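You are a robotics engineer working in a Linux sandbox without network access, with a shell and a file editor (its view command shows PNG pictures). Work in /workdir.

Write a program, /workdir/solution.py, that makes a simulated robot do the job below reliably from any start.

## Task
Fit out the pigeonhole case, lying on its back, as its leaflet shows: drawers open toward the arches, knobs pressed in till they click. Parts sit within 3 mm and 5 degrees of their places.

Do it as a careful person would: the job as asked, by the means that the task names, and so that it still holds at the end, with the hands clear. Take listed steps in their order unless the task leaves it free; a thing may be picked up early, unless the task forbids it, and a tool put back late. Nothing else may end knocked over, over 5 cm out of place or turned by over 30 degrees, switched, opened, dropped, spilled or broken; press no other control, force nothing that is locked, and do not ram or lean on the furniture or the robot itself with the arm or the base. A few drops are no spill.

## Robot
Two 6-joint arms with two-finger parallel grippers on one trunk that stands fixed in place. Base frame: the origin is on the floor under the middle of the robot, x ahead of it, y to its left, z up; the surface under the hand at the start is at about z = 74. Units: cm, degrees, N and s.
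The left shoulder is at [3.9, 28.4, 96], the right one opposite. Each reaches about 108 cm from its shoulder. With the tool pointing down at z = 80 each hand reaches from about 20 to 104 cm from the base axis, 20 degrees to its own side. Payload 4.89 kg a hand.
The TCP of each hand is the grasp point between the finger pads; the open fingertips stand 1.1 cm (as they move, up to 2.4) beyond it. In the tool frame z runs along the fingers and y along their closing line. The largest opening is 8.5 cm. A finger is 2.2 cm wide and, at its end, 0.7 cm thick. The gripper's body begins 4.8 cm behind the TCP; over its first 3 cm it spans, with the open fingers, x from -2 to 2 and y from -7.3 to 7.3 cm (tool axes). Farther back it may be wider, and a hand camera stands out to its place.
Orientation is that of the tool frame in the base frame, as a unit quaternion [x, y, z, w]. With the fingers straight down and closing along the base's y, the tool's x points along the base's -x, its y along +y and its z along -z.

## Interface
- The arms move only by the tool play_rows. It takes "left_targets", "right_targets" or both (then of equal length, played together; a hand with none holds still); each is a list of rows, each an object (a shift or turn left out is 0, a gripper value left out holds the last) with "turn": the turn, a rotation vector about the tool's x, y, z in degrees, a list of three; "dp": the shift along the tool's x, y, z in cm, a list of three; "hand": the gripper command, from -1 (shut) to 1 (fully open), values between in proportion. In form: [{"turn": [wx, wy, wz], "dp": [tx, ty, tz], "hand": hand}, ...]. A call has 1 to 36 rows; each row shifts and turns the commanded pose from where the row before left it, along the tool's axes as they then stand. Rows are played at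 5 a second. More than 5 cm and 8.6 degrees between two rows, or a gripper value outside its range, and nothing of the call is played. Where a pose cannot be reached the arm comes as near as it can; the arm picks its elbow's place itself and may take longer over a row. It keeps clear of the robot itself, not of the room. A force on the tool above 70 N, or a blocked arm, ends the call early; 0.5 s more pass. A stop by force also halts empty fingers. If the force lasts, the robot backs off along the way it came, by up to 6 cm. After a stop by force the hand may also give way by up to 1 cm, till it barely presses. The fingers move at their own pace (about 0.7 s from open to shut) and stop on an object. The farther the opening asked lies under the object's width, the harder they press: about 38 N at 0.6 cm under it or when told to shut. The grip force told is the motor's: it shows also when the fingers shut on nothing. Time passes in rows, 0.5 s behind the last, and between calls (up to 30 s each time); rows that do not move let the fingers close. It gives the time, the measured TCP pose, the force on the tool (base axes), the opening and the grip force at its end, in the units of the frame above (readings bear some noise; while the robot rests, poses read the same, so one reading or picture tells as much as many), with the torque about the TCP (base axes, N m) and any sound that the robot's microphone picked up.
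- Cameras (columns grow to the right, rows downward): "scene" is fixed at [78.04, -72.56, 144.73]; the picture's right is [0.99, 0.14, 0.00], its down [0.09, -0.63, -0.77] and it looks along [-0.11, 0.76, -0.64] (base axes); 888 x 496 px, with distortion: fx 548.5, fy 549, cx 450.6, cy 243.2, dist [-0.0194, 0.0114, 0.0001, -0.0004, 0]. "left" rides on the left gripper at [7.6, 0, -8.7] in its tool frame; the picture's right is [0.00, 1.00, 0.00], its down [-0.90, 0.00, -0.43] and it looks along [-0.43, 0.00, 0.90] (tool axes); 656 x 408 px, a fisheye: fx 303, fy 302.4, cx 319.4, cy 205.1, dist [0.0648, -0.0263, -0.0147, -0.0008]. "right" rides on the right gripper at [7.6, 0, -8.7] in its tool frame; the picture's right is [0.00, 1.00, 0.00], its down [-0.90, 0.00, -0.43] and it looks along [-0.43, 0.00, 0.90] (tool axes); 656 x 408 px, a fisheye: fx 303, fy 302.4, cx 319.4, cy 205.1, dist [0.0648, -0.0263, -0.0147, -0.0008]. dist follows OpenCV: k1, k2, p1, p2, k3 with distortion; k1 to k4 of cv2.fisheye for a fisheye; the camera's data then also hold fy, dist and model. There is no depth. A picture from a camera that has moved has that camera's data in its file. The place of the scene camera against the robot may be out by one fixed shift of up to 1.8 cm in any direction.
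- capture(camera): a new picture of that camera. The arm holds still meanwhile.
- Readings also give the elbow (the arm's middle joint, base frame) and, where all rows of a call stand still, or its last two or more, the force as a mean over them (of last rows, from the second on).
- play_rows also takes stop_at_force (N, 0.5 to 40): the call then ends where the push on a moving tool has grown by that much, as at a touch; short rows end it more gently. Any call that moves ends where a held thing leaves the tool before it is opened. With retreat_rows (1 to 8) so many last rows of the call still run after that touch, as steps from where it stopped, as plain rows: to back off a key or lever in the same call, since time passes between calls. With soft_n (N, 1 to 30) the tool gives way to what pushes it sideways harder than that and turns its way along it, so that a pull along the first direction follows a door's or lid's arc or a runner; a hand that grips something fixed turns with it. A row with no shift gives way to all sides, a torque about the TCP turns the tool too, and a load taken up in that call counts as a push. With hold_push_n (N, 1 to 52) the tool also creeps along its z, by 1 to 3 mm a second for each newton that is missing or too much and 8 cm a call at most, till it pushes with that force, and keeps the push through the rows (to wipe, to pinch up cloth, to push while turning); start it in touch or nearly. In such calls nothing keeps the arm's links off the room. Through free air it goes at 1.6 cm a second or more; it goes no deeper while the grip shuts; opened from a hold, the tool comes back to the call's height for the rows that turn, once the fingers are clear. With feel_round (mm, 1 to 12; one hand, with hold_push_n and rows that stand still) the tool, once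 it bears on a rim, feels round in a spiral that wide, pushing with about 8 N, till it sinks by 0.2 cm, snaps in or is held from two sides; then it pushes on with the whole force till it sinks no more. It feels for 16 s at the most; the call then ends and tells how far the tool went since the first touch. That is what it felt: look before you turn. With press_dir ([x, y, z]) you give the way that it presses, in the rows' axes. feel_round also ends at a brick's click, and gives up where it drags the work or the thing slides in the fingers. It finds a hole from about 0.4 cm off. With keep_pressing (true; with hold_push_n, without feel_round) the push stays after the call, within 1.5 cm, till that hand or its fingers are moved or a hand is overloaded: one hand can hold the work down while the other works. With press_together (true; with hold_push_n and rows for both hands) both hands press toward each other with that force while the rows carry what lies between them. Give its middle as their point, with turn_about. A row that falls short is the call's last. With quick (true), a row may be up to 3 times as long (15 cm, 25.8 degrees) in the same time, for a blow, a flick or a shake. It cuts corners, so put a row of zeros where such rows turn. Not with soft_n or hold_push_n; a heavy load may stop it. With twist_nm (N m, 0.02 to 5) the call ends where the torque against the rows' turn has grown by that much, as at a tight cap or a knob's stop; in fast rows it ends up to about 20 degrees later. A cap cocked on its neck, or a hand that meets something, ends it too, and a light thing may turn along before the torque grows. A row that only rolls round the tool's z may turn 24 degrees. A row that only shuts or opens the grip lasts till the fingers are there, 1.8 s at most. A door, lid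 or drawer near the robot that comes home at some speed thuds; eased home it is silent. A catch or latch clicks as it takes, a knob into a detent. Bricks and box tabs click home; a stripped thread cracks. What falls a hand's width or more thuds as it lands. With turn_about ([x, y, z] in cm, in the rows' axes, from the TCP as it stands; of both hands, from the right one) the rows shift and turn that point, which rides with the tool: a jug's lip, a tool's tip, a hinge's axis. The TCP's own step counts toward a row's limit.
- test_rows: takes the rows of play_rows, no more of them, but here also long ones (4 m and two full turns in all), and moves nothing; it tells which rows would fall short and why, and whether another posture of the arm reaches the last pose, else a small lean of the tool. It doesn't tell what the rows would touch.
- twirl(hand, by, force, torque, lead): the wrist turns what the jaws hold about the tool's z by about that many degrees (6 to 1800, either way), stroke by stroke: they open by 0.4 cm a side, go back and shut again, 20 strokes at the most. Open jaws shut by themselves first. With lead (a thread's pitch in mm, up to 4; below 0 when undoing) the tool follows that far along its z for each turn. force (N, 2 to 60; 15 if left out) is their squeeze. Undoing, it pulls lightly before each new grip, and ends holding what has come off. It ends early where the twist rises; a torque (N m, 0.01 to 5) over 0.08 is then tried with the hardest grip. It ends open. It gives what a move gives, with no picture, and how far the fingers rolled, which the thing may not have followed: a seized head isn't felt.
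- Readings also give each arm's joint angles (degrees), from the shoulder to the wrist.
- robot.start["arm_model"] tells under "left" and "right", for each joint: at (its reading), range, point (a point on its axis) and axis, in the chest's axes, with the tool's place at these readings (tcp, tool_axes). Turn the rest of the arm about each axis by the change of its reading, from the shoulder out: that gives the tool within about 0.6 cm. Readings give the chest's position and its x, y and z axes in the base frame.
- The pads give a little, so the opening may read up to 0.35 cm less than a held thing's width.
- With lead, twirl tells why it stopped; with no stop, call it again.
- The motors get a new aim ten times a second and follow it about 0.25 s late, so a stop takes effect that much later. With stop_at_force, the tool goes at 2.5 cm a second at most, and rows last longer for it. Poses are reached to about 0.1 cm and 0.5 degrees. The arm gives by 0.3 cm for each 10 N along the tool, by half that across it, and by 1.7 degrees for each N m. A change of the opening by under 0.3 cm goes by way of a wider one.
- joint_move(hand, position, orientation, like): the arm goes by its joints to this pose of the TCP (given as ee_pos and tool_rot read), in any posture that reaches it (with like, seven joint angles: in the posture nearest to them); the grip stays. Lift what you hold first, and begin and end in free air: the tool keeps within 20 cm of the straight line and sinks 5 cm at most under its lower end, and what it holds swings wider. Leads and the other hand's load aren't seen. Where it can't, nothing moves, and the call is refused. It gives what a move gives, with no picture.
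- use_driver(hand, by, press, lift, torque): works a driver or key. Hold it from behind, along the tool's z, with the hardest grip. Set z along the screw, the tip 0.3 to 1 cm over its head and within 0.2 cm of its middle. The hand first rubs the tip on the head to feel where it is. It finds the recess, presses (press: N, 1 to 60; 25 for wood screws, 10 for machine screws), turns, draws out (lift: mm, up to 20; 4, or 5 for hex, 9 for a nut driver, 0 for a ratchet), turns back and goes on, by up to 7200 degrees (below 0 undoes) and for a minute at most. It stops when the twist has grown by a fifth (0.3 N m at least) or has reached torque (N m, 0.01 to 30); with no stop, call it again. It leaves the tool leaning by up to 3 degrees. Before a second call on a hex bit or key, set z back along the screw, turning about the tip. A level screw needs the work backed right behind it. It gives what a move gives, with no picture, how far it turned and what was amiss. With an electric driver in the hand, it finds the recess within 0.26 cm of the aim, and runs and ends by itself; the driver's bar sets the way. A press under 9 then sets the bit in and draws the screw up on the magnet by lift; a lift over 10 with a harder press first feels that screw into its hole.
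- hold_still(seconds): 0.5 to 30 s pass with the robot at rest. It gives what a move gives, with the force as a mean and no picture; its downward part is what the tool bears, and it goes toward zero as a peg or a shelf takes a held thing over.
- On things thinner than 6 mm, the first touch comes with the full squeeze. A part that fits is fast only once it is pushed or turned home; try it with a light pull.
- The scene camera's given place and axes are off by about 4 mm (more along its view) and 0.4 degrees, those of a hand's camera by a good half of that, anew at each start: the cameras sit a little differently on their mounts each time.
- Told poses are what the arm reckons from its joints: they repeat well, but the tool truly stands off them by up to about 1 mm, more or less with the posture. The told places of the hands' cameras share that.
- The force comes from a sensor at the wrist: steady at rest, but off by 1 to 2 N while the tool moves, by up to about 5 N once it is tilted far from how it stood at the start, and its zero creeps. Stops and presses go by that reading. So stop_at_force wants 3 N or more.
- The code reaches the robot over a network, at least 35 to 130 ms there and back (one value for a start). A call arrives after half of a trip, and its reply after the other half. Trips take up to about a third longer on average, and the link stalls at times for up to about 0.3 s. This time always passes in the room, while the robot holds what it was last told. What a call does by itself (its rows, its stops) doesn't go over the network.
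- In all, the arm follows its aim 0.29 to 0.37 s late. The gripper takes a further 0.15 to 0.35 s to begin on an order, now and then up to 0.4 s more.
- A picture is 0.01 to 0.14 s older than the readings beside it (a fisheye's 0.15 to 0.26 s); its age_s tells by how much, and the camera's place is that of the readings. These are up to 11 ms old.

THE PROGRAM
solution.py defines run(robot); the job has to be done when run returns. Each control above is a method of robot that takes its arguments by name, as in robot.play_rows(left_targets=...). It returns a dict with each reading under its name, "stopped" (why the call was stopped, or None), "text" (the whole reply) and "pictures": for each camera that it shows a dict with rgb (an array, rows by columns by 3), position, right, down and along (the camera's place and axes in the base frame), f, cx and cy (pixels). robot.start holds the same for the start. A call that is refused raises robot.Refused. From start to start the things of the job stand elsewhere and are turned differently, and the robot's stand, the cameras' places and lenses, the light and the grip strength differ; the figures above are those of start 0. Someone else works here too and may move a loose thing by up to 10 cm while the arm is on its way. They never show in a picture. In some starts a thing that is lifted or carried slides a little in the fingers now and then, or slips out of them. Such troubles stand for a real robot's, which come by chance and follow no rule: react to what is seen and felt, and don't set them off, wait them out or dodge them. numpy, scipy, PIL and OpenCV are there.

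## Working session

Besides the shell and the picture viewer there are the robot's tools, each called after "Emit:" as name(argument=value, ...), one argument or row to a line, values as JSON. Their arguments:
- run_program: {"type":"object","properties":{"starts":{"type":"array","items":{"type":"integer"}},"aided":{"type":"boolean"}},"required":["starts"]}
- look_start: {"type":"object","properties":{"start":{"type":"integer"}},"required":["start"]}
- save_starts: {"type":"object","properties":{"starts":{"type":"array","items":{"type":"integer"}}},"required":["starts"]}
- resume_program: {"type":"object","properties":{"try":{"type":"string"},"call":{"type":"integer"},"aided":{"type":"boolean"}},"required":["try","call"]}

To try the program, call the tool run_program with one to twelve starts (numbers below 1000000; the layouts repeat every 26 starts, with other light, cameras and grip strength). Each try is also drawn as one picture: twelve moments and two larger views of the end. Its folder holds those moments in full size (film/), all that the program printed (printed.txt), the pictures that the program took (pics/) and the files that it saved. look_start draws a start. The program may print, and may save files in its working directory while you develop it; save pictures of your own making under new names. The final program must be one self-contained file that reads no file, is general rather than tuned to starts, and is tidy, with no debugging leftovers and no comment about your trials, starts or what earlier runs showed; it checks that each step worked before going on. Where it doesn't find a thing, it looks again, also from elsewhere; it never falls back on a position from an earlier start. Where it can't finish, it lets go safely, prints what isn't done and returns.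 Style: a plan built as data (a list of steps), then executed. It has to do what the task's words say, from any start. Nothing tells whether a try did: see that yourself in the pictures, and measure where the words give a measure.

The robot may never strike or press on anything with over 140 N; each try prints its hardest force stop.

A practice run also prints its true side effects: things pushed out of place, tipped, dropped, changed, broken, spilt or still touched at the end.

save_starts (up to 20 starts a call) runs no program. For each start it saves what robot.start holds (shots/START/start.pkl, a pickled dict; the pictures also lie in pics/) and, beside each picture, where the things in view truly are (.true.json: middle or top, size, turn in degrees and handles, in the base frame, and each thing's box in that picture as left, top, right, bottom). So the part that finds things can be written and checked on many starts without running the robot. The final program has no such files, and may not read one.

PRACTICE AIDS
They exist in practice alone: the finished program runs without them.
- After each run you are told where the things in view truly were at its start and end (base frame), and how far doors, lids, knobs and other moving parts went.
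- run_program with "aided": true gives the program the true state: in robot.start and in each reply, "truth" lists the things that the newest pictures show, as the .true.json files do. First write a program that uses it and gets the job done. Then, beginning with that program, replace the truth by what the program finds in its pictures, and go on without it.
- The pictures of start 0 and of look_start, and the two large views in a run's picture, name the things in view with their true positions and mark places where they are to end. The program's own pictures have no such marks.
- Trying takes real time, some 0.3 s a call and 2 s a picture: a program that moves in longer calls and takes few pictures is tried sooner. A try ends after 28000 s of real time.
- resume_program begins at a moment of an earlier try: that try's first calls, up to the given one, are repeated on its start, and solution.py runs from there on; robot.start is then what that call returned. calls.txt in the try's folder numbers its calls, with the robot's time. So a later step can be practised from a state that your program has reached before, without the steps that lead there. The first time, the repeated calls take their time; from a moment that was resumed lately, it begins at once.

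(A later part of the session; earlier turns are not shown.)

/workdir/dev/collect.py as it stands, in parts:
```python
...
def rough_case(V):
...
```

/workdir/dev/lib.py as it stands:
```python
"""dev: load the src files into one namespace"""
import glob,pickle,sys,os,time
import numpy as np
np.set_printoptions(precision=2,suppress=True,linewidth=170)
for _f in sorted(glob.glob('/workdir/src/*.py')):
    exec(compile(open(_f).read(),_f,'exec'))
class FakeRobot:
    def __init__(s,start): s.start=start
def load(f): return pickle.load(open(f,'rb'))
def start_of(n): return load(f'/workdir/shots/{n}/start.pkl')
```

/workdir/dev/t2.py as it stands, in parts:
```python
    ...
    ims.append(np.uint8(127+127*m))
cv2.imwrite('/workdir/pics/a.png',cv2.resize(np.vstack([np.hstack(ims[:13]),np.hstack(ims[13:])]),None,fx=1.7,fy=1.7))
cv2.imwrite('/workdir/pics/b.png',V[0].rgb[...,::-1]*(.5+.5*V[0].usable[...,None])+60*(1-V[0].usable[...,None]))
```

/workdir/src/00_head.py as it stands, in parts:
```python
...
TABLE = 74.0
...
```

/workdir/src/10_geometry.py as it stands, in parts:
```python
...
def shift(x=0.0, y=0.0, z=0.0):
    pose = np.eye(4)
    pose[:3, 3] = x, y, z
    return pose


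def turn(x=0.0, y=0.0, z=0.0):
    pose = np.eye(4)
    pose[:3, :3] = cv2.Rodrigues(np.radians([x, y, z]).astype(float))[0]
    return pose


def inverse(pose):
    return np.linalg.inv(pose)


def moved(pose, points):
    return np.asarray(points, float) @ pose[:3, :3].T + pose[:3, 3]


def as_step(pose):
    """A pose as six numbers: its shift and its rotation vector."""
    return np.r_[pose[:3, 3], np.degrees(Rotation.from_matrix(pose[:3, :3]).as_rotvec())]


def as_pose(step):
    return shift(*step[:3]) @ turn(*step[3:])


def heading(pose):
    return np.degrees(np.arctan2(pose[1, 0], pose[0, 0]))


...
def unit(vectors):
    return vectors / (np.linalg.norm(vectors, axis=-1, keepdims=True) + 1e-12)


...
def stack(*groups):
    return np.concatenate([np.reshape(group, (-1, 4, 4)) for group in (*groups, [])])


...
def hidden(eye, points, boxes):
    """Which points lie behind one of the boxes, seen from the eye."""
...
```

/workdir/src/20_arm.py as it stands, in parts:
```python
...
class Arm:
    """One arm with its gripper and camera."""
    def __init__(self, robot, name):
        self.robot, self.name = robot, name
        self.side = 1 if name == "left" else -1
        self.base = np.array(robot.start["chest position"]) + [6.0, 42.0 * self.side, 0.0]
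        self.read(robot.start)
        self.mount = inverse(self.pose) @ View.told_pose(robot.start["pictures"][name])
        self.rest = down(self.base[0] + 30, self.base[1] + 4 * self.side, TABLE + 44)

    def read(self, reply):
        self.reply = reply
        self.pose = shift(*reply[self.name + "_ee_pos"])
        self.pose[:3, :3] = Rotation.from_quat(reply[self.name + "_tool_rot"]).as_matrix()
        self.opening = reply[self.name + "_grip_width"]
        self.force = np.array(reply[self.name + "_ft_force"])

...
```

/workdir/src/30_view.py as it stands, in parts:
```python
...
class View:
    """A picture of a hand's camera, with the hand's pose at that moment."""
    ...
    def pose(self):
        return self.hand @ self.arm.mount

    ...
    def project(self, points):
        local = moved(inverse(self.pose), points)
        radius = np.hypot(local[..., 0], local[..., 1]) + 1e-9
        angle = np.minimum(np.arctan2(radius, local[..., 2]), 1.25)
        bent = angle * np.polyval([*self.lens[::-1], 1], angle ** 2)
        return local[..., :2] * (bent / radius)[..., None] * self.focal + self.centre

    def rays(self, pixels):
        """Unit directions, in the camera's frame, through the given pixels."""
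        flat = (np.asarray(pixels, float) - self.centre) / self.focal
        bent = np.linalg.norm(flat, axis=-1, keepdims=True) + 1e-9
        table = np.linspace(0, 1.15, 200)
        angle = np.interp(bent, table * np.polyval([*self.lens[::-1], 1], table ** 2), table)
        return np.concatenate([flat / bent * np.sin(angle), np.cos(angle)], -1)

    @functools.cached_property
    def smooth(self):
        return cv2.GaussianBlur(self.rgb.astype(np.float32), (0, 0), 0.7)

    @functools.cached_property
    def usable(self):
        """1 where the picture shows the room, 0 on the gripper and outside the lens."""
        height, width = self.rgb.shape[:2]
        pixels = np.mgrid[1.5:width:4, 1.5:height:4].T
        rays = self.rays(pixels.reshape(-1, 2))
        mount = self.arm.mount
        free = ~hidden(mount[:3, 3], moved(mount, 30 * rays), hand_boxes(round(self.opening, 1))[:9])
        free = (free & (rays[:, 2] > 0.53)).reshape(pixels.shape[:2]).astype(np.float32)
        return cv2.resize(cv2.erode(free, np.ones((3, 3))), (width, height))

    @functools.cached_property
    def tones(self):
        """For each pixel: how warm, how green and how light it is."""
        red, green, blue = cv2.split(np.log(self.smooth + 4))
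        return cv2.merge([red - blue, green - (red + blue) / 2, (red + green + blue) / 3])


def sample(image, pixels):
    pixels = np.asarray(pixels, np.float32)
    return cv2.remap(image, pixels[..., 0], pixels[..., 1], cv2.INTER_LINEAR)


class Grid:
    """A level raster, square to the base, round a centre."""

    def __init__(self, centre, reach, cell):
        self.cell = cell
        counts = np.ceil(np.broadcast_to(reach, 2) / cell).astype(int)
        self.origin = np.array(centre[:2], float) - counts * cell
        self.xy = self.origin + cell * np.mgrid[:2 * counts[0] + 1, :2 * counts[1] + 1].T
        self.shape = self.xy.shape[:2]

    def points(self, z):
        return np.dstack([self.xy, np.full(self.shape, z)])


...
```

Emit:
run_program(
  starts=[0,7],
  aided=true,
)

```text
start 0: the program ran to its end; ended at 146 s after 87 calls; force stops 0; side effects: none; picture: runs/010_start0/film.png
truly, at the start (base frame, cm): pigeonhole case middle [64.9, 12.9, 79.2], turned -45.0 degrees; grooved divider middle [41.9, 37.0, 78.6], turned -45.0 degrees; grooved divider middle [45.3, 33.6, 78.6], turned -45.0 degrees; grooved divider middle [48.7, 30.2, 78.6], turned -45.0 degrees; shelf slat middle [79.7, -9.4, 78.6], turned -45.0 degrees; stamp drawer middle [28.6, 25.4, 78.2], turned -107.0 degrees; arched valance middle [46.8, 13.8, 74.4], turned 128.0 degrees; shelf slat middle [82.8, -6.3, 78.6], turned -45.0 degrees; stamp drawer middle [40.2, 9.5, 78.2], turned 38.0 degrees; arched valance middle [62.2, -15.7, 74.4], turned -10.0 degrees; shelf slat middle [85.9, -3.2, 78.6], turned -45.0 degrees; stamp drawer middle [33.9, 18.2, 78.2], turned -55.0 degrees; arched valance middle [59.2, -4.2, 74.4], turned -30.0 degrees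; shelf slat middle [89.0, -0.1, 78.6], turned -45.0 degrees; stamp drawer middle [49.1, 1.0, 78.2], turned 127.0 degrees; arched valance middle [74.5, -9.1, 74.4], turned 137.0 degrees
truly, at the end (base frame, cm): pigeonhole case middle [64.9, 12.9, 79.2], turned -45.0 degrees; grooved divider middle [41.9, 37.0, 78.6], turned -45.0 degrees; grooved divider middle [45.3, 33.6, 78.6], turned -45.0 degrees; grooved divider middle [48.7, 30.2, 78.6], turned -45.0 degrees; shelf slat middle [79.7, -9.4, 78.6], turned -45.0 degrees; stamp drawer middle [28.6, 25.4, 78.2], turned -107.0 degrees; arched valance middle [46.8, 13.8, 74.4], turned 128.0 degrees; shelf slat middle [82.8, -6.3, 78.6], turned -45.0 degrees; stamp drawer middle [40.2, 9.5, 78.2], turned 38.0 degrees; arched valance middle [62.2, -15.7, 74.4], turned -10.0 degrees; shelf slat middle [85.9, -3.2, 78.6], turned -45.0 degrees; stamp drawer middle [33.9, 18.2, 78.2], turned -55.0 degrees; arched valance middle [59.2, -4.2, 74.4], turned -30.0 degrees; shelf slat middle [89.0, -0.1, 78.6], turned -45.0 degrees; stamp drawer middle [49.1, 1.0, 78.2], turned 127.0 degrees; arched valance middle [74.5, -9.1, 74.4], turned 137.0 degrees
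[[31.0, 2.0], [51.0, 0.0], [95.0, 6.0], [105.0, 20.0], [83.0, 18.0], [103.0, 36.0], [79.0, 34.0], [85.0, 52.0], [65.0, 56.0], [65.0, 40.0], [47.0, 52.0], [51.0, 34.0], [27.0, 36.0], [45.0, 16.0], [23.0, 18.0], [57.0, -16.0], [71.0, -26.0], [75.0, -6.0], [87.0, -24.0], [101.0, -10.0]]
short left [ 85.02112411  51.95196015 105.5       ] [-0.93  1.8   0.12  1.96  1.73  3.  ] None time: 90.0
left_ee_pos: [84.42, 50.01, 105.53]
left_tool_rot: [-0.089, 0.996, 0.018, 0.014]
left_ft_force: [-28.7, -50.3, -1.8]
left_wrist_torque: [2.0, -1.07, 2.14]
left_grip_width: 7.99
left_grasp_force: 0.1
left_joint angles: [-15.2, 41.1, 0.0, 47.2, 90.2, 91.6, -5.1]
left_elbow: [33.1, 48.6, 127.99]
right_ee_pos: [35.67, -46.09, 117.73]
right_tool_rot: [0.001, 1.0, 0.0, 0.003]
right_ft_force: [0.2, 0.2, 0.8]
right_wrist_torque: [-0.04, 0.05, -0.01]
right_grip_width: 8.51
right_grasp_force: 0.0
right_joint angles: [-34.0, -30.2, 0.0, 106.6, 76.8, 90.0, -33.9]
right_elbow: [-11.31, -29.5, 13
short left [ 65.05247896  55.99988143 105.5       ] [ 2.99 -0.08  0.38  0.68 -2.64 -2.98] None time: 94.3
left_ee_pos: [65.99, 58.86, 105.74]
left_tool_rot: [-0.576, 0.817, -0.009, -0.022]
left_ft_force: [0.1, -1.1, 0.9]
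left_wrist_torque: [0.14, 0.02, -0.01]
left_grip_width: 8.51
left_grasp_force: 0.0
left_joint angles: [-28.6, 17.8, 0.0, 81.1, 96.6, 88.7, 41.7]
left_elbow: [17.79, 47.6, 136.48]
right_ee_pos: [35.76, -45.91, 117.77]
right_tool_rot: [0.001, 1.0, -0.001, 0.003]
right_ft_force: [0.2, 0.2, 0.5]
right_wrist_torque: [-0.06, 0.04, -0.01]
right_grip_width: 8.51
right_grasp_force: 0.1
right_joint angles: [-34.0, -30.2, 0.0, 106.6, 76.7, 90.0, -34.0]
right_elbow: [-11.3, -29.41,
time 146.0 29

start 7: the program ran to its end; ended at 136 s after 78 calls; force stops 0; side effects: none; picture: runs/010_start7/film.png
truly, at the start (base frame, cm): pigeonhole case middle [50.0, -36.8, 79.2], turned -90.0 degrees; grooved divider middle [50.8, -3.5, 78.6], turned -90.0 degrees; grooved divider middle [50.8, -8.3, 78.6], turned -90.0 degrees; grooved divider middle [50.8, -13.1, 78.6], turned -90.0 degrees; shelf slat middle [44.7, -63.0, 78.6], turned -90.0 degrees; stamp drawer middle [30.9, -3.6, 78.2], turned -108.0 degrees; arched valance middle [30.4, -41.6, 74.4], turned 103.0 degrees; shelf slat middle [49.1, -63.0, 78.6], turned -90.0 degrees; stamp drawer middle [62.3, -22.2, 78.2], turned 96.0 degrees; arched valance middle [29.0, -55.8, 74.4], turned -74.0 degrees; shelf slat middle [53.5, -63.0, 78.6], turned -90.0 degrees; stamp drawer middle [29.9, -24.2, 78.2], turned -44.0 degrees; arched valance middle [36.7, -43.6, 74.4], turned -88.0 degrees; shelf slat middle [57.9, -63.0, 78.6], turned -90.0 degrees; stamp drawer middle [36.0, -33.3, 78.2], turned -88.0 degrees; arched valance middle [38.6, -57.6, 74.4], turned 13.0 degrees
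truly, at the end (base frame, cm): pigeonhole case middle [50.0, -36.8, 79.2], turned -90.0 degrees; grooved divider middle [50.8, -3.5, 78.6], turned -90.0 degrees; grooved divider middle [50.8, -8.3, 78.6], turned -90.0 degrees; grooved divider middle [50.8, -13.1, 78.6], turned -90.0 degrees; shelf slat middle [44.7, -63.0, 78.6], turned -90.0 degrees; stamp drawer middle [30.9, -3.6, 78.2], turned -108.0 degrees; arched valance middle [30.4, -41.6, 74.4], turned 103.0 degrees; shelf slat middle [49.1, -63.0, 78.6], turned -90.0 degrees; stamp drawer middle [62.3, -22.2, 78.2], turned 96.0 degrees; arched valance middle [29.0, -55.8, 74.4], turned -74.0 degrees; shelf slat middle [53.5, -63.0, 78.6], turned -90.0 degrees; stamp drawer middle [29.9, -24.2, 78.2], turned -44.0 degrees; arched valance middle [36.7, -43.6, 74.4], turned -88.0 degrees; shelf slat middle [57.9, -63.0, 78.6], turned -90.0 degrees; stamp drawer middle [36.0, -33.3, 78.2], turned -88.0 degrees; arched valance middle [38.6, -57.6, 74.4], turned 13.0 degrees
[[9.0, -48.0], [17.0, -62.0], [31.0, -52.0], [29.0, -74.0], [45.0, -78.0], [51.0, -62.0], [73.0, -74.0], [85.0, -62.0], [71.0, -50.0], [93.0, -46.0], [79.0, -32.0], [89.0, -14.0], [65.0, -16.0], [51.0, -10.0], [37.0, -16.0], [13.0, -14.0], [23.0, -32.0], [73.0, 2.0], [51.0, 6.0], [29.0, 2.0]]
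time 136.3 26
```

```bash
cd /workdir; ls runs
```

```text
003_start4
004_start0
005_start0
006_start0
007_start0
008_start0
009_start0
010_start0
010_start7
```

```bash
cd /workdir && cat >> dev/lib.py <<'EOF'
import json
def truth(n):
    out={}
    for c in('scene','left','right'):
        for t in json.load(open(f'/workdir/shots/{n%26}/pics/000_{c}.true.json'))['things']: out[(t['name'],tuple(t['centre']))]=t
    return list(out.values())
_PIC=start_of(0)['pictures']['left']
def views_of(log,arms=None):
    if arms is None:
        r=FakeRobot(start_of(0));arms={k:Arm(r,k) for k in('left','right')}
        for d in log: arms[d['arm']].mount=d['mount'].copy()
    V=[]
    for d in log:
        a=arms[d['arm']];a.pose=d['hand'];a.opening=d['opening']
        v=View(dict(_PIC,rgb=cv2.imdecode(d['rgb'],1)),a);v.tag=d['tag'];V.append(v)
    return V,arms
def show(ims,cols=2,s=1.0,out='/workdir/pics/a.png',names=None):
    o=[]
    for k,i in enumerate(ims):
        if i.dtype!=np.uint8: i=np.uint8(np.clip(i,0,1)*255)
        i=np.dstack([i]*3) if i.ndim==2 else i[...,::-1]
        i=np.ascontiguousarray(cv2.resize(i,None,fx=s,fy=s,interpolation=cv2.INTER_CUBIC if s>1 else cv2.INTER_AREA))
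        cv2.putText(i,str(names[k] if names else k),(4,14),0,.5,(0,255,255));o.append(i)
    H=max(i.shape[0] for i in o);W=max(i.shape[1] for i in o)
    o=[cv2.copyMakeBorder(i,0,H-i.shape[0]+2,0,W-i.shape[1]+2,0) for i in o]
    while len(o)%cols: o.append(o[0]*0)
    cv2.imwrite(out,np.vstack([np.hstack(o[k:k+cols]) for k in range(0,len(o),cols)]))
def mosaic(V,g,z):
    num=0;den=1e-9
    for v in V:
        P=g.points(z);uv=v.project(P);w=sample(v.usable,uv)*(unit(v.eye-P)[...,2])**24
        num=num+w[...,None]*sample(v.rgb,uv);den=den+w[...,None]
    return np.uint8(num/den)
EOF
cat > dev/t3.py <<'EOF'
exec(open('/workdir/dev/lib.py').read())
ims=[]
for n,c in((0,(65,10)),(7,(55,-40))):
    D=load(f'runs/010_start{n}/survey.pkl');V,arms=views_of(D['log'])
    g=Grid(c,65,.17);m=mosaic(V,g,TABLE)
    cv2.polylines(m,[np.int32((D['hull']-g.origin)/g.cell)],True,(255,0,0))
    for x in range(-10,140,10):
        for y in range(-110,90,10): cv2.circle(m,tuple(int(k) for k in (np.array([x,y])-g.origin)/g.cell),3 if x%50==0 and y%50==0 else 1,(255,255,0),-1)
    ims.append(m[::-1].copy())
    if n==0: W=[v.rgb for v in V if np.hypot(*(v.hand[:2,3]-[85,50]))<2]+[V[1].rgb]
show(ims+W,2,1)
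EOF
python3 dev/t3.py
```

```text
(no output)
```

View /workdir/pics/a.png

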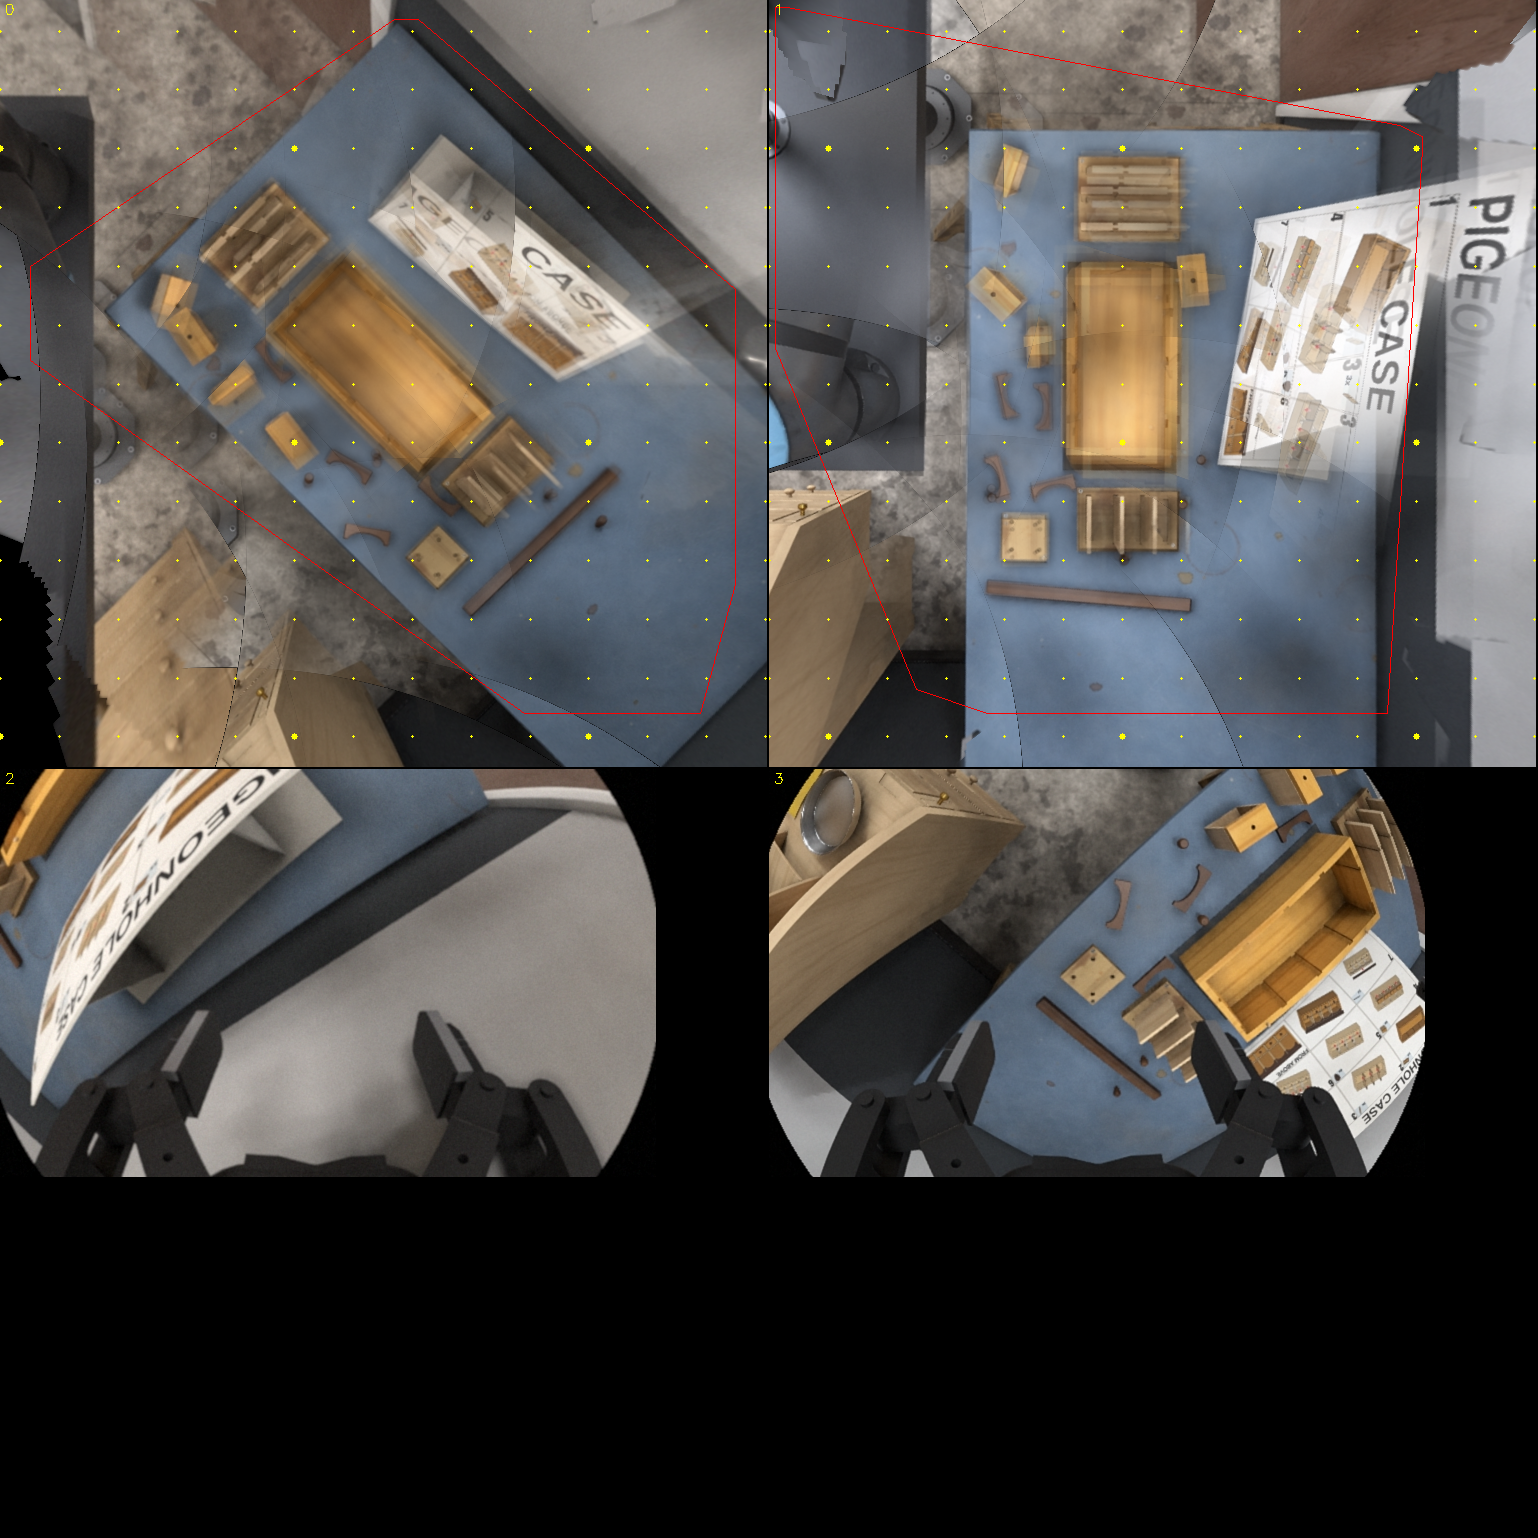

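```bash
cd /workdir && cat > dev/t4.py <<'EOF'
exec(open('/workdir/dev/lib.py').read())
exec(open('/workdir/dev/collect.py').read())
def best_run(values,weights):
    low=np.floor(values.min());total=np.r_[0,np.cumsum(np.bincount((values-low).astype(int),weights))]
    end=np.argmax(total-np.minimum.accumulate(total));begin=np.argmin(total[:end+1])
    return total[end]-total[begin],low+begin,low+end
def find_table(V,case):
    g=Grid(case,70,1.5);num=0;den=.5
    near=np.linalg.norm(g.xy-case,axis=2)<35
    for v in V:
        P=g.points(TABLE);uv=v.project(P);w=sample(v.usable,uv)*unit(v.eye-P)[...,2]**2
        t=sample(v.tones,uv)
        ok=near&(w>.3)
        if ok.sum()<100: continue
        blue=np.percentile(t[ok][:,0],15)
        num=num+w*(np.interp(t[...,0]-blue,[.1,.2,.5,.7],[1,-1,-1,0]));den=den+w
    m=num/den;xy=g.xy.reshape(-1,2);f=m.ravel()
    best=(-1,)
    for yaw in range(-180,0):
        loc=xy@turn(z=yaw)[:2,:2]
        s,d0,d1=best_run(loc[:,1],f)
        k=(loc[:,1]>d0)&(loc[:,1]<d1)
        s,a0,a1=best_run(loc[k,0],f[k])
        best=max(best,(s,yaw,d0,d1,a0,a1))
    return best,m
ims=[]
for n in(0,7):
    D=load(f'runs/010_start{n}/survey.pkl');V,arms=views_of([d for d in D['log'] if d['tag']!='survey'])
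    c=rough_case(V);b,m=find_table(V,np.array(c[1:3]));print(c,b);ims.append(m[::-1]*.5+.5)
for n in (1,2,4,6,10,13):
    r=FakeRobot(start_of(n));A=[Arm(r,k) for k in('left','right')];V=[View(r.start['pictures'][a.name],a) for a in A]
    c=rough_case(V);b,m=find_table(V,np.array(c[1:3]));print(n,np.array(b));ims.append(m[::-1]*.5+.5)
show(ims,4,3)
EOF
python3 dev/t4.py
```

```text
(np.float32(1.2771112), np.float64(65.0), np.float64(13.0), 135) (np.float64(880.5322427114165), -45, np.float64(29.0), np.float64(81.0), np.float64(-3.0), np.float64(120.0))
(np.float32(1.1725538), np.float64(50.0), np.float64(-37.0), 90) (np.float64(823.1573863956687), -90, np.float64(24.0), np.float64(75.0), np.float64(-3.0), np.float64(108.0))
1 [ 596.15 -135.      6.    129.    -84.    -28.  ]
2 [493.97 -45.    38.    84.    -8.   113.  ]
4 [420.25 -46.    29.    79.     6.   123.  ]
6 [ 600.98 -180.     11.    116.   -102.    -33.  ]
10 [ 766.02 -180.     -8.    103.    -94.    -23.  ]
13 [803.09 -90.    28.    99.    -7.   102.  ]
```

View /workdir/pics/a.png

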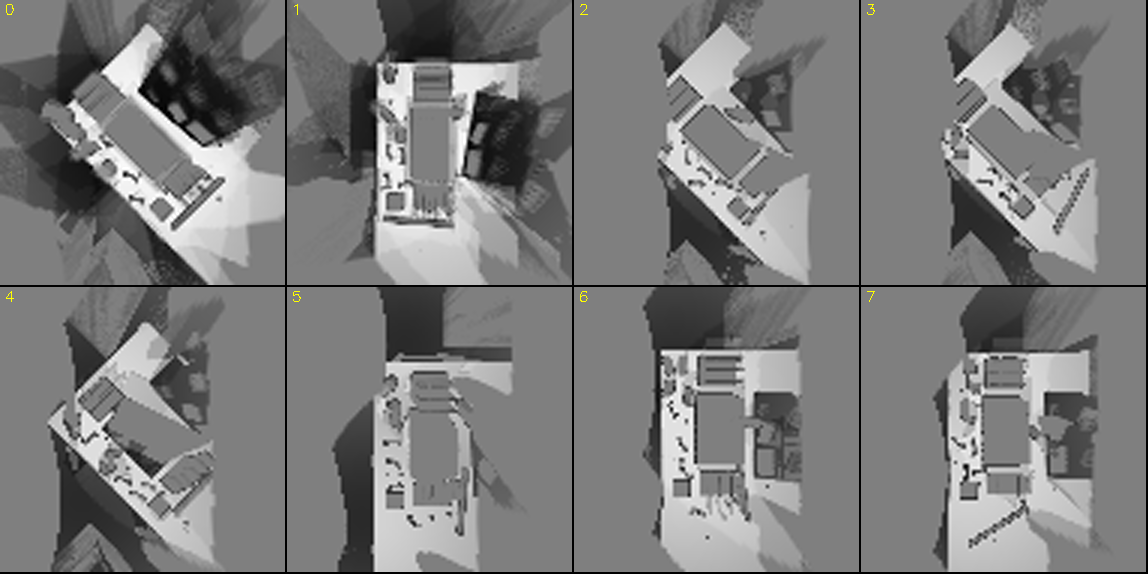

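```bash
cd /workdir && cat > dev/t5.py <<'EOF'
exec(open('/workdir/dev/lib.py').read())
ims=[]
for n,c,r in((0,(66,6),(42,38)),(7,(50,-38),(42,42))):
    D=load(f'runs/010_start{n}/survey.pkl');V,arms=views_of(D['log'])
    g=Grid(c,r,.15)
    for z in(82.8,75.1):
        num=0;den=1e-9;L=[];W=[]
        for v in V:
            P=g.points(z);uv=v.project(P);w=sample(v.usable,uv)*(unit(v.eye-P)[...,2])**8
            num=num+w[...,None]*sample(v.rgb,uv);den=den+w[...,None]
        ims.append(np.uint8(num/den)[::-1])
show(ims,2,1.4)
EOF
python3 dev/t5.py
```

```text
(no output)
```

View /workdir/pics/a.png

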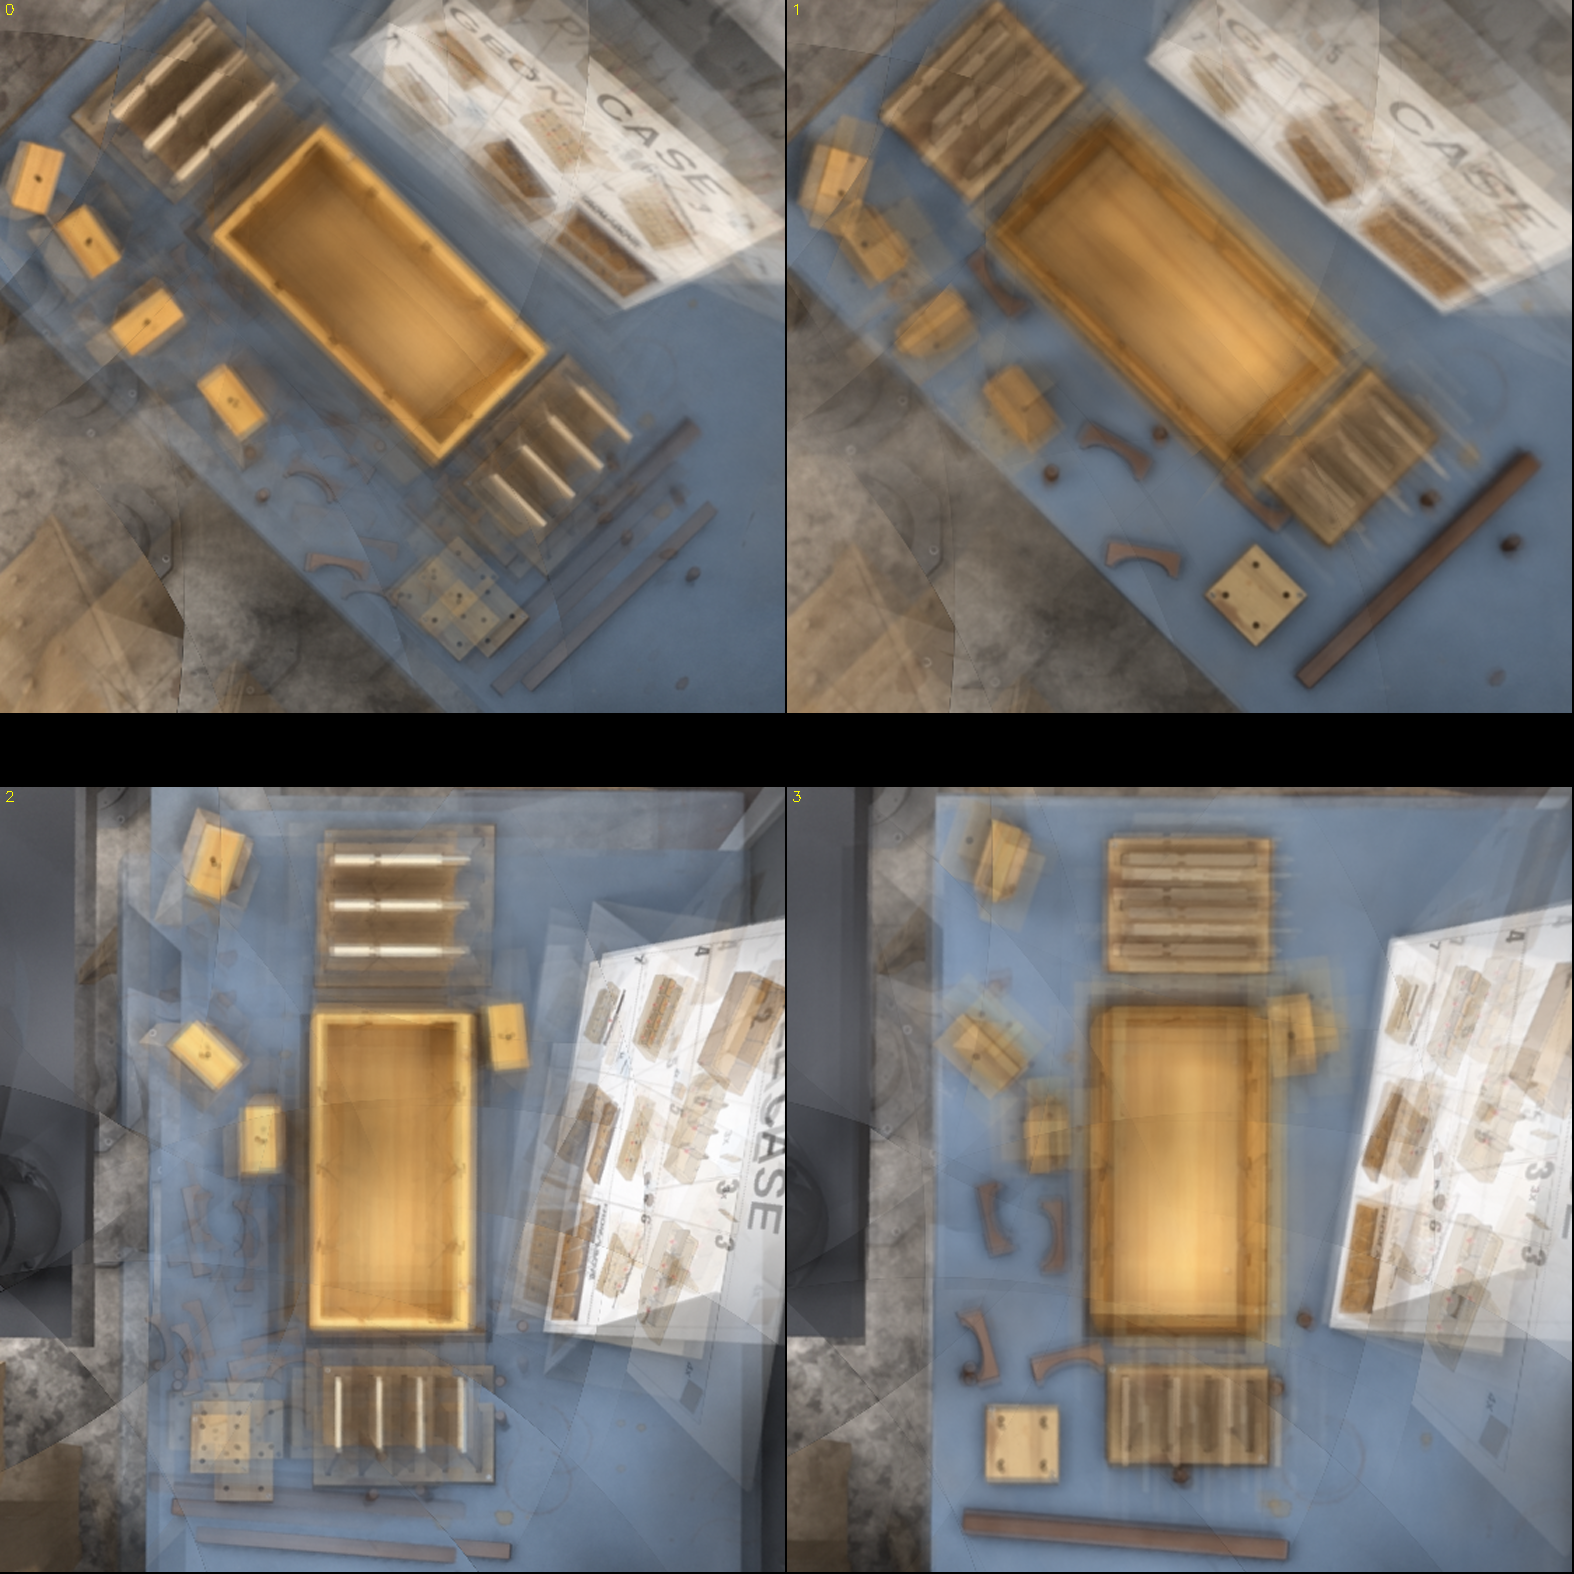

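```bash
cd /workdir && python3 - <<'EOF'
import re
s=open('src/30_view.py').read()
i=s.index('    @functools.cached_property\n    def tones')
s=s[:i]+'''    @functools.cached_property
    def tones(self):
        """How warm, green and light each pixel is, against the table's blue."""
        red, green, blue = cv2.split(np.log(self.smooth + 4))
        tones = cv2.merge([red - blue, green - (red + blue) / 2, (red + green + blue) / 3])
        room = tones[::4, ::4][self.usable[::4, ::4] > 0.9]
        room = room[room[:, 2] > np.percentile(room[:, 2], 10)]
        return tones - np.median(room[room[:, 0] < np.percentile(room[:, 0], 6) + 0.08], axis=0)


def sample(image, pixels):
    pixels = np.asarray(pixels, np.float32)
    return cv2.remap(image, pixels[..., 0], pixels[..., 1], cv2.INTER_LINEAR)


def ramp(values, low, high):
    return np.clip((values - low) / (high - low), 0, 1)


def table_top(warm, green, light):
    """For the table's colour, against the floor's and the wall's; wood may lie anywhere."""
    return np.interp(warm, [0.1, 0.2, 0.5, 0.7], [1, -1, -1, 0])


def orange(warm, green, light):
    return 2 * ramp(warm, 0.65, 0.85) * ramp(green, 0.04, 0.1) - 1


def lit_wood(warm, green, light):
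    return np.clip(light + warm / 2, 0, 1.1) * ramp(warm, 0.15, 0.35)


def walnut(warm, green, light):
    """1 for dark wood, -1 for the table and the mat, 0 for what else may stand before it."""
    wood = ramp(warm, 0.2, 0.36)
    return wood * ramp(green + 0.1 * np.maximum(light, -0.2), 0.035, 0.005) + wood - 1


def paper(warm, green, light):
    return 2 * ramp(light, 0.15, 0.35) * ramp(warm, 0.12, 0.2) * ramp(warm, 0.65, 0.5) - 1


class Grid:
    """A level raster in a frame of its own."""

    def __init__(self, frame, xs, ys, cell):
        self.frame, self.cell = frame, cell
        self.xy = np.mgrid[xs[0]:xs[1]:cell, ys[0]:ys[1]:cell].T
        self.shape = self.xy.shape[:2]

    def points(self, z):
        return moved(self.frame, np.dstack([self.xy, np.full(self.shape, z - self.frame[2, 3])]))

    def slice(self, views, z, colour, steep=4):
        """What the views together show of a colour at this height; steep looks count most."""
        points = self.points(z)
        total, weights = np.zeros(self.shape, np.float32), 0.03
        for view in views:
            pixels = view.project(points)
            weight = sample(view.usable, pixels) * unit(view.eye - points)[..., 2] ** steep
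            total += weight * colour(*cv2.split(sample(view.tones, pixels)))
            weights = weights + weight
        return (total / weights).astype(np.float32)

    def match(self, layers, yaws, apart=2.0):
        """The places where a pattern fits, best first, as (score, pose).

        Each layer is a slice, the pattern's points on it, and the weight of their mean.
        """
        best, best_yaw = np.full(self.shape, -9, np.float32), np.zeros(self.shape)
        for yaw in yaws:
            score = 0
            for image, points, weight in layers:
                cells = np.rint(points @ turn(z=-yaw)[:2, :2] / self.cell).astype(int)
                reach = abs(cells).max(0)
                kernel = np.zeros(2 * reach[::-1] + 1, np.float32)
                np.add.at(kernel, tuple((cells + reach).T[::-1]), weight / len(cells))
                score = score + cv2.filter2D(image, -1, kernel, borderType=cv2.BORDER_CONSTANT)
            best_yaw[score > best] = yaw
            best = np.maximum(best, score)
        peaks = best >= cv2.dilate(best, np.ones((2 * int(apart / self.cell) + 1,) * 2))
        order = np.argsort(-best[peaks])[:24]
        return [(score, self.frame @ shift(*xy) @ turn(z=yaw)) for score, xy, yaw
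                in zip(best[peaks][order], self.xy[peaks][order], best_yaw[peaks][order])]


'''
open('src/30_view.py','w').write(s)
EOF
cat > src/40_shapes.py <<'EOF'
# ------------------------------------------------------------------------------ shapes
# Every thing's frame has its origin in the middle of its top face, with z upward.

UP = np.array([0.0, 0.0, 1.0])


def rectangle(width, depth, x=0.0, y=0.0):
    return np.array([(-1, -1), (1, -1), (1, 1), (-1, 1)]) * (width / 2, depth / 2) + (x, y)


def mirrored(right_half):
    """An outline from its right half, which is listed from front to back."""
    return np.r_[right_half, np.array(right_half)[::-1] * (-1, 1)]


def walk(outline, spacing, margin=0.0):
    """Points along a counter-clockwise outline, and the outward normal at each."""
    points, normals = [], []
    for a, b in zip(outline, np.roll(outline, -1, 0)):
        length = np.linalg.norm(b - a)
        count = max(1, round((length - 2 * margin) / spacing))
        if length > 2 * margin:
            way = (b - a) / length
            points += [a + way * (margin + (length - 2 * margin) * (k + 0.5) / count)
                       for k in range(count)]
            normals += [(way[1], -way[0])] * count
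    return np.array(points), np.array(normals)


def level(xy, z=0.0):
    return np.c_[xy, np.full(len(xy), z)]


class Prism:
    """A flat-topped shape with upright sides.  Light tops also stand out from their sides."""

    def __init__(self, outlines, height, spacing=0.3, light=True):
        self.outlines, self.height, self.light = outlines, height, light
        walks = [walk(outline, spacing, 0.08) for outline in outlines]
        self.points, self.normals = (level(np.concatenate(part)) for part in zip(*walks))
        self.corners = []
        for outline in outlines:
            ways = level(unit(np.roll(outline, -1, 0) - outline))
            for corner, before, after in zip(outline, np.roll(ways, 1, 0), ways):
                if np.cross(before, after)[2] > 0.7 and height:
                    self.corners += [([*corner, -depth], np.cross(before, UP), np.cross(after, UP))
                                     for depth in np.arange(0.25, height - 0.1, spacing)]

    def pattern(self, margin):
        """Points just inside and just outside the top's edge."""
        return [(self.points + side * margin * self.normals)[:, :2] for side in (-1, 1)]

    def edges(self, eye):
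        """The edges that show from the eye: points, directions and which way is out."""
        facing = np.sum(unit(eye - self.points) * self.normals, 1)
        top = (facing < 0.02) | (self.light & (facing > 0.1))
        foot = (facing > (0.1 if self.light else 0.02)) & (self.height > 0)
        along = np.cross(UP, self.normals)
        found = [(self.points[top], along[top], self.normals[top]),
                 (self.points[foot] - self.height * UP, along[foot], self.normals[foot] - UP)]
        if self.corners:
            points, first, second = np.array(self.corners).swapaxes(0, 1)
            rim = np.sum((eye - points) * first, 1) * np.sum((eye - points) * second, 1) < 0
            found.append((points[rim], 0 * points[rim] + UP, (first + second)[rim]))
        return [np.concatenate(part) for part in zip(*found)]


class Turned:
    """A round shape, given by radius and depth down its side."""

    light = False

    def __init__(self, profile):
        flat, slopes = walk(np.array(profile, float)[::-1], 0.04)
        flat, slopes = flat[flat[:, 0] > 0.01], slopes[flat[:, 0] > 0.01]
        angles = np.radians(np.arange(0, 360, 4))
        rounds = np.c_[np.cos(angles), np.sin(angles), 0 * angles][:, None]
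        self.points = (rounds * flat[:, :1] + UP * flat[:, 1:]).reshape(-1, 3)
        self.normals = (rounds * slopes[:, :1] + UP * slopes[:, 1:]).reshape(-1, 3)

    def edges(self, eye):
        sight = unit(eye - self.points)
        rim = abs(np.sum(sight * self.normals, 1)) < 0.04
        return self.points[rim], np.cross(self.normals[rim], sight[rim]), self.normals[rim]


def find_edges(view, shape, pose, blockers, reach):
    """Looks across each edge of the shape, `reach` pixels either way, for it in the picture.

    Returns the edge's points, and in the picture: where they are, the way across, and
    the contrast there.
    """
    points, along, out = shape.edges(moved(inverse(pose), view.eye))
    pixels = view.project(moved(pose, points))
    shown = sample(view.usable, pixels[None])[0] > 0.99 if len(points) else np.zeros(0, bool)
    shown[shown] = ~hidden(view.eye, moved(pose, points[shown]), blockers)
    points, along, out, pixels = points[shown], along[shown], out[shown], pixels[shown]
    if not len(points):
        return points, pixels, pixels, np.zeros(0)
    tangent = unit(view.project(moved(pose, points + 0.01 * along)) - pixels)
    across = tangent[:, ::-1] * (1, -1)
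    outward = view.project(moved(pose, points + 0.01 * out)) - pixels
    across *= np.sign(np.sum(across * outward, 1))[:, None]
    offsets = np.arange(-reach - 1.5, reach + 1.6, 0.5)
    probes = pixels[:, None] + offsets[:, None] * across[:, None]
    profile = sum(sample(view.smooth, probes + k * tangent[:, None]) for k in (-1.2, 0, 1.2)) / 3
    drop, offsets = profile[:, :-4] - profile[:, 4:], offsets[2:-2]
    contrast = np.linalg.norm(drop, axis=2) / np.sqrt(3)
    if shape.light:
        contrast = np.where((points[:, 2:] == 0) & (drop[..., 0] < 0), 0.5, 1) * contrast
    peak = (contrast[:, 1:-1] >= contrast[:, :-2]) & (contrast[:, 1:-1] > contrast[:, 2:])
    liking = peak * np.sqrt(contrast[:, 1:-1]) * np.exp(-0.5 * (offsets[1:-1] / reach) ** 2)
    rows, best = np.arange(len(points)), liking.argmax(1) + 1
    before, at, after = (contrast[rows, best + k] for k in (-1, 0, 1))
    offset = offsets[best] + 0.25 * ((after - before) / (2 * at - before - after + 1e-6)).clip(-2, 2)
    return points, pixels + offset[:, None] * across, across, at * peak.any(1)


def fit(views, shape, pose, spread, blockers=stack(), reaches=(5, 3, 2), calibrate=()):
    """Fits a shape's pose to the edges in the views.

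    `spread` tells how far each of the pose's six numbers may be off (0: known).  The
    camera mounts of the arms in `calibrate` are fitted along.  Returns the pose and the
    share of the edges that the pictures bear out.
    """
    spread = np.r_[spread, [0.4, 0.4, 0.4, 0.5, 0.5, 0.5] * len(calibrate)]
    mounts, free = [arm.mount for arm in calibrate], np.flatnonzero(spread)

    def placed(values):
        steps = np.zeros(len(spread))
        steps[free] = values * spread[free]
        for k, arm in enumerate(calibrate):
            arm.mount = mounts[k] @ as_pose(steps[6 * k + 6:6 * k + 12])
        return pose @ as_pose(steps[:6])

    def misses(values):
        guess = placed(values)
        return np.concatenate([np.sum((view.project(moved(guess, points)) - seen) * across, 1)
                               for view, (points, seen, across, _) in zip(views, edges)])

    values = np.zeros(len(free))
    for reach in reaches:
        edges = [find_edges(view, shape, placed(values), blockers, reach) for view in views]
        weights = ramp(np.concatenate([edge[3] for edge in edges]), 2, 12)
        if weights.sum() < 8:
            return placed(0 * values), 0.0
        values = least_squares(lambda v: np.r_[weights * misses(v), 0.5 * v], values,
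                               loss="cauchy", f_scale=0.2 * reach, xtol=1e-3, ftol=1e-3).x
    return placed(values), float(np.mean((abs(misses(values)) < 0.9) & (weights > 0.2)))


EOF
cat > dev/t6.py <<'EOF'
exec(open('/workdir/dev/lib.py').read())
def case_outline():
    half=[(0.55,-7.6),(0.55,-7.2),(7.65,-7.2),(7.65,-7.6),(8.75,-7.6),(8.75,-7.2),(15.9,-7.2),(15.9,-3.2),(16.2,-3.2),(16.2,-2.5),(15.9,-2.5),(15.9,4.15),(16.2,4.15),(16.2,6.8),(8.75,6.8),(8.75,7.2),(7.65,7.2),(7.65,6.8),(.55,6.8),(.55,7.2)]
    return [rectangle(34,16.8),mirrored(half)[::-1]]
CASE=Prism(case_outline(),0,0.5)
for n,c in((0,(66,12,-40)),(7,(51,-36,-85))):
    D=load(f'runs/010_start{n}/survey.pkl');V,arms=views_of(D['log']);main=[v for v in V if v.tag=='case'][-4:]
    t=time.time()
    g=Grid(shift(c[0],c[1],83.3)@turn(z=c[2]),(-26,26),(-18,18),.25)
    m=g.slice(main,83.3,lit_wood);i,o=CASE.pattern(.4)
    sc,p=g.match([(m,i,1),(m,o,-1)],np.arange(-15,15.1,1.5))[0];print(sc,p[:3,3],heading(p),time.time()-t)
    for f in(0,180):
        a=main[0].arm;m0=a.mount
        q,s=fit(main,CASE,p@turn(z=f),[1,1,0,0,0,2],reaches=(6,4,3,2,2),calibrate=[a]);print(f,q[:3,3],heading(q),s,as_step(inverse(m0)@a.mount),time.time()-t);a.mount=m0
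    if n==0:
        import sys;sys.path.insert(0,'dev')
        for side,L in(('left','l'),('right','r')):
            a=arms[side];W=[]
            for k in range(12):
                d=load(f'runs/006_start0/{L}{k}.pkl');a.pose=shift(*d['tcp']);a.pose[:3,:3]=d['R'];a.opening=8.5;W.append(View(d,a))
            m0=a.mount;q,s=fit(W,CASE,shift(64.9,12.9,83.3)@turn(z=-45),[1,1,0,0,0,2],reaches=(8,6,4,3,2,2),calibrate=[a]);print(side,q[:3,3],heading(q),s,as_step(inverse(m0)@a.mount),a.mount[:3,3],time.time()-t)
            print([round(fit([w],CASE,q,[1,1,0,0,0,2])[1],2) for w in W])
            print(np.array([as_step(inverse(q)@fit([w],CASE,q,[1,1,0,0,0,2])[0])[[0,1,5]] for w in W]).T)
EOF
python3 dev/t6.py
```

```text
0.34830353 [64.88 12.61 83.3 ] -44.5 0.347442626953125
0 [64.79 12.81 83.3 ] -49.77383852368088 1.0 [ 0.69  0.43  0.33 -0.16 -2.21  4.42] 0.546271562576294
180 [64.89 12.8  83.3 ] 134.71777220020167 0.6212454212454213 [ 0.18  0.44  0.33 -0.11 -0.34  0.34] 0.7688546180725098
left [64.89 12.82 83.3 ] -45.02480863591858 0.9556609035136643 [ 0.11  0.34  0.29 -0.24 -0.18  0.18] [ 7.16  0.14 -8.5 ] 1.596527338027954
[1.0, 1.0, 0.89, 0.85, 0.9, 1.0, 1.0, 1.0, 1.0, 0.98, 1.0, 0.99]
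[[ 0.    0.02 -0.04 -0.    0.03  0.01  0.01 -0.06  0.   -0.02  0.01 -0.01]
 [-0.   -0.    0.    0.01 -0.05  0.    0.01 -0.    0.01  0.02 -0.02 -0.  ]
 [-0.04  0.02 -0.04  0.01  0.04  0.05  0.02  0.02 -0.   -0.15  0.05 -0.04]]
right [64.9  12.88 83.3 ] -44.93715599572153 0.9579621380846325 [-0.12  0.06 -0.21 -0.05  0.14  0.05] [ 7.69 -0.21 -8.92] 2.66940975189209
[1.0, 1.0, 0.89, 0.86, 0.93, 1.0, 1.0, 1.0, 1.0, 1.0, 1.0, 0.99]
[[-0.   -0.02  0.03 -0.05 -0.02 -0.03  0.03  0.02  0.04  0.03  0.01 -0.01]
 [ 0.   -0.    0.02  0.03 -0.05 -0.01  0.    0.01  0.01 -0.02 -0.01  0.02]
 [-0.   -0.01  0.06  0.02  0.03  0.   -0.02 -0.02 -0.04 -0.12  0.05  0.05]]
0.2707435 [ 50.07 -36.83  83.3 ] -89.5 0.2610182762145996
0 [ 50.08 -36.85  83.3 ] -85.16836536841997 0.9978432782171099 [-0.4   0.35 -0.01 -0.41  2.18 -4.64] 0.3978395462036133
180 [ 50.03 -36.8   83.3 ] 91.47444178661873 0.6078838174273858 [ 0.07  0.39 -0.03 -0.33  0.66 -1.64] 0.5348095893859863
```

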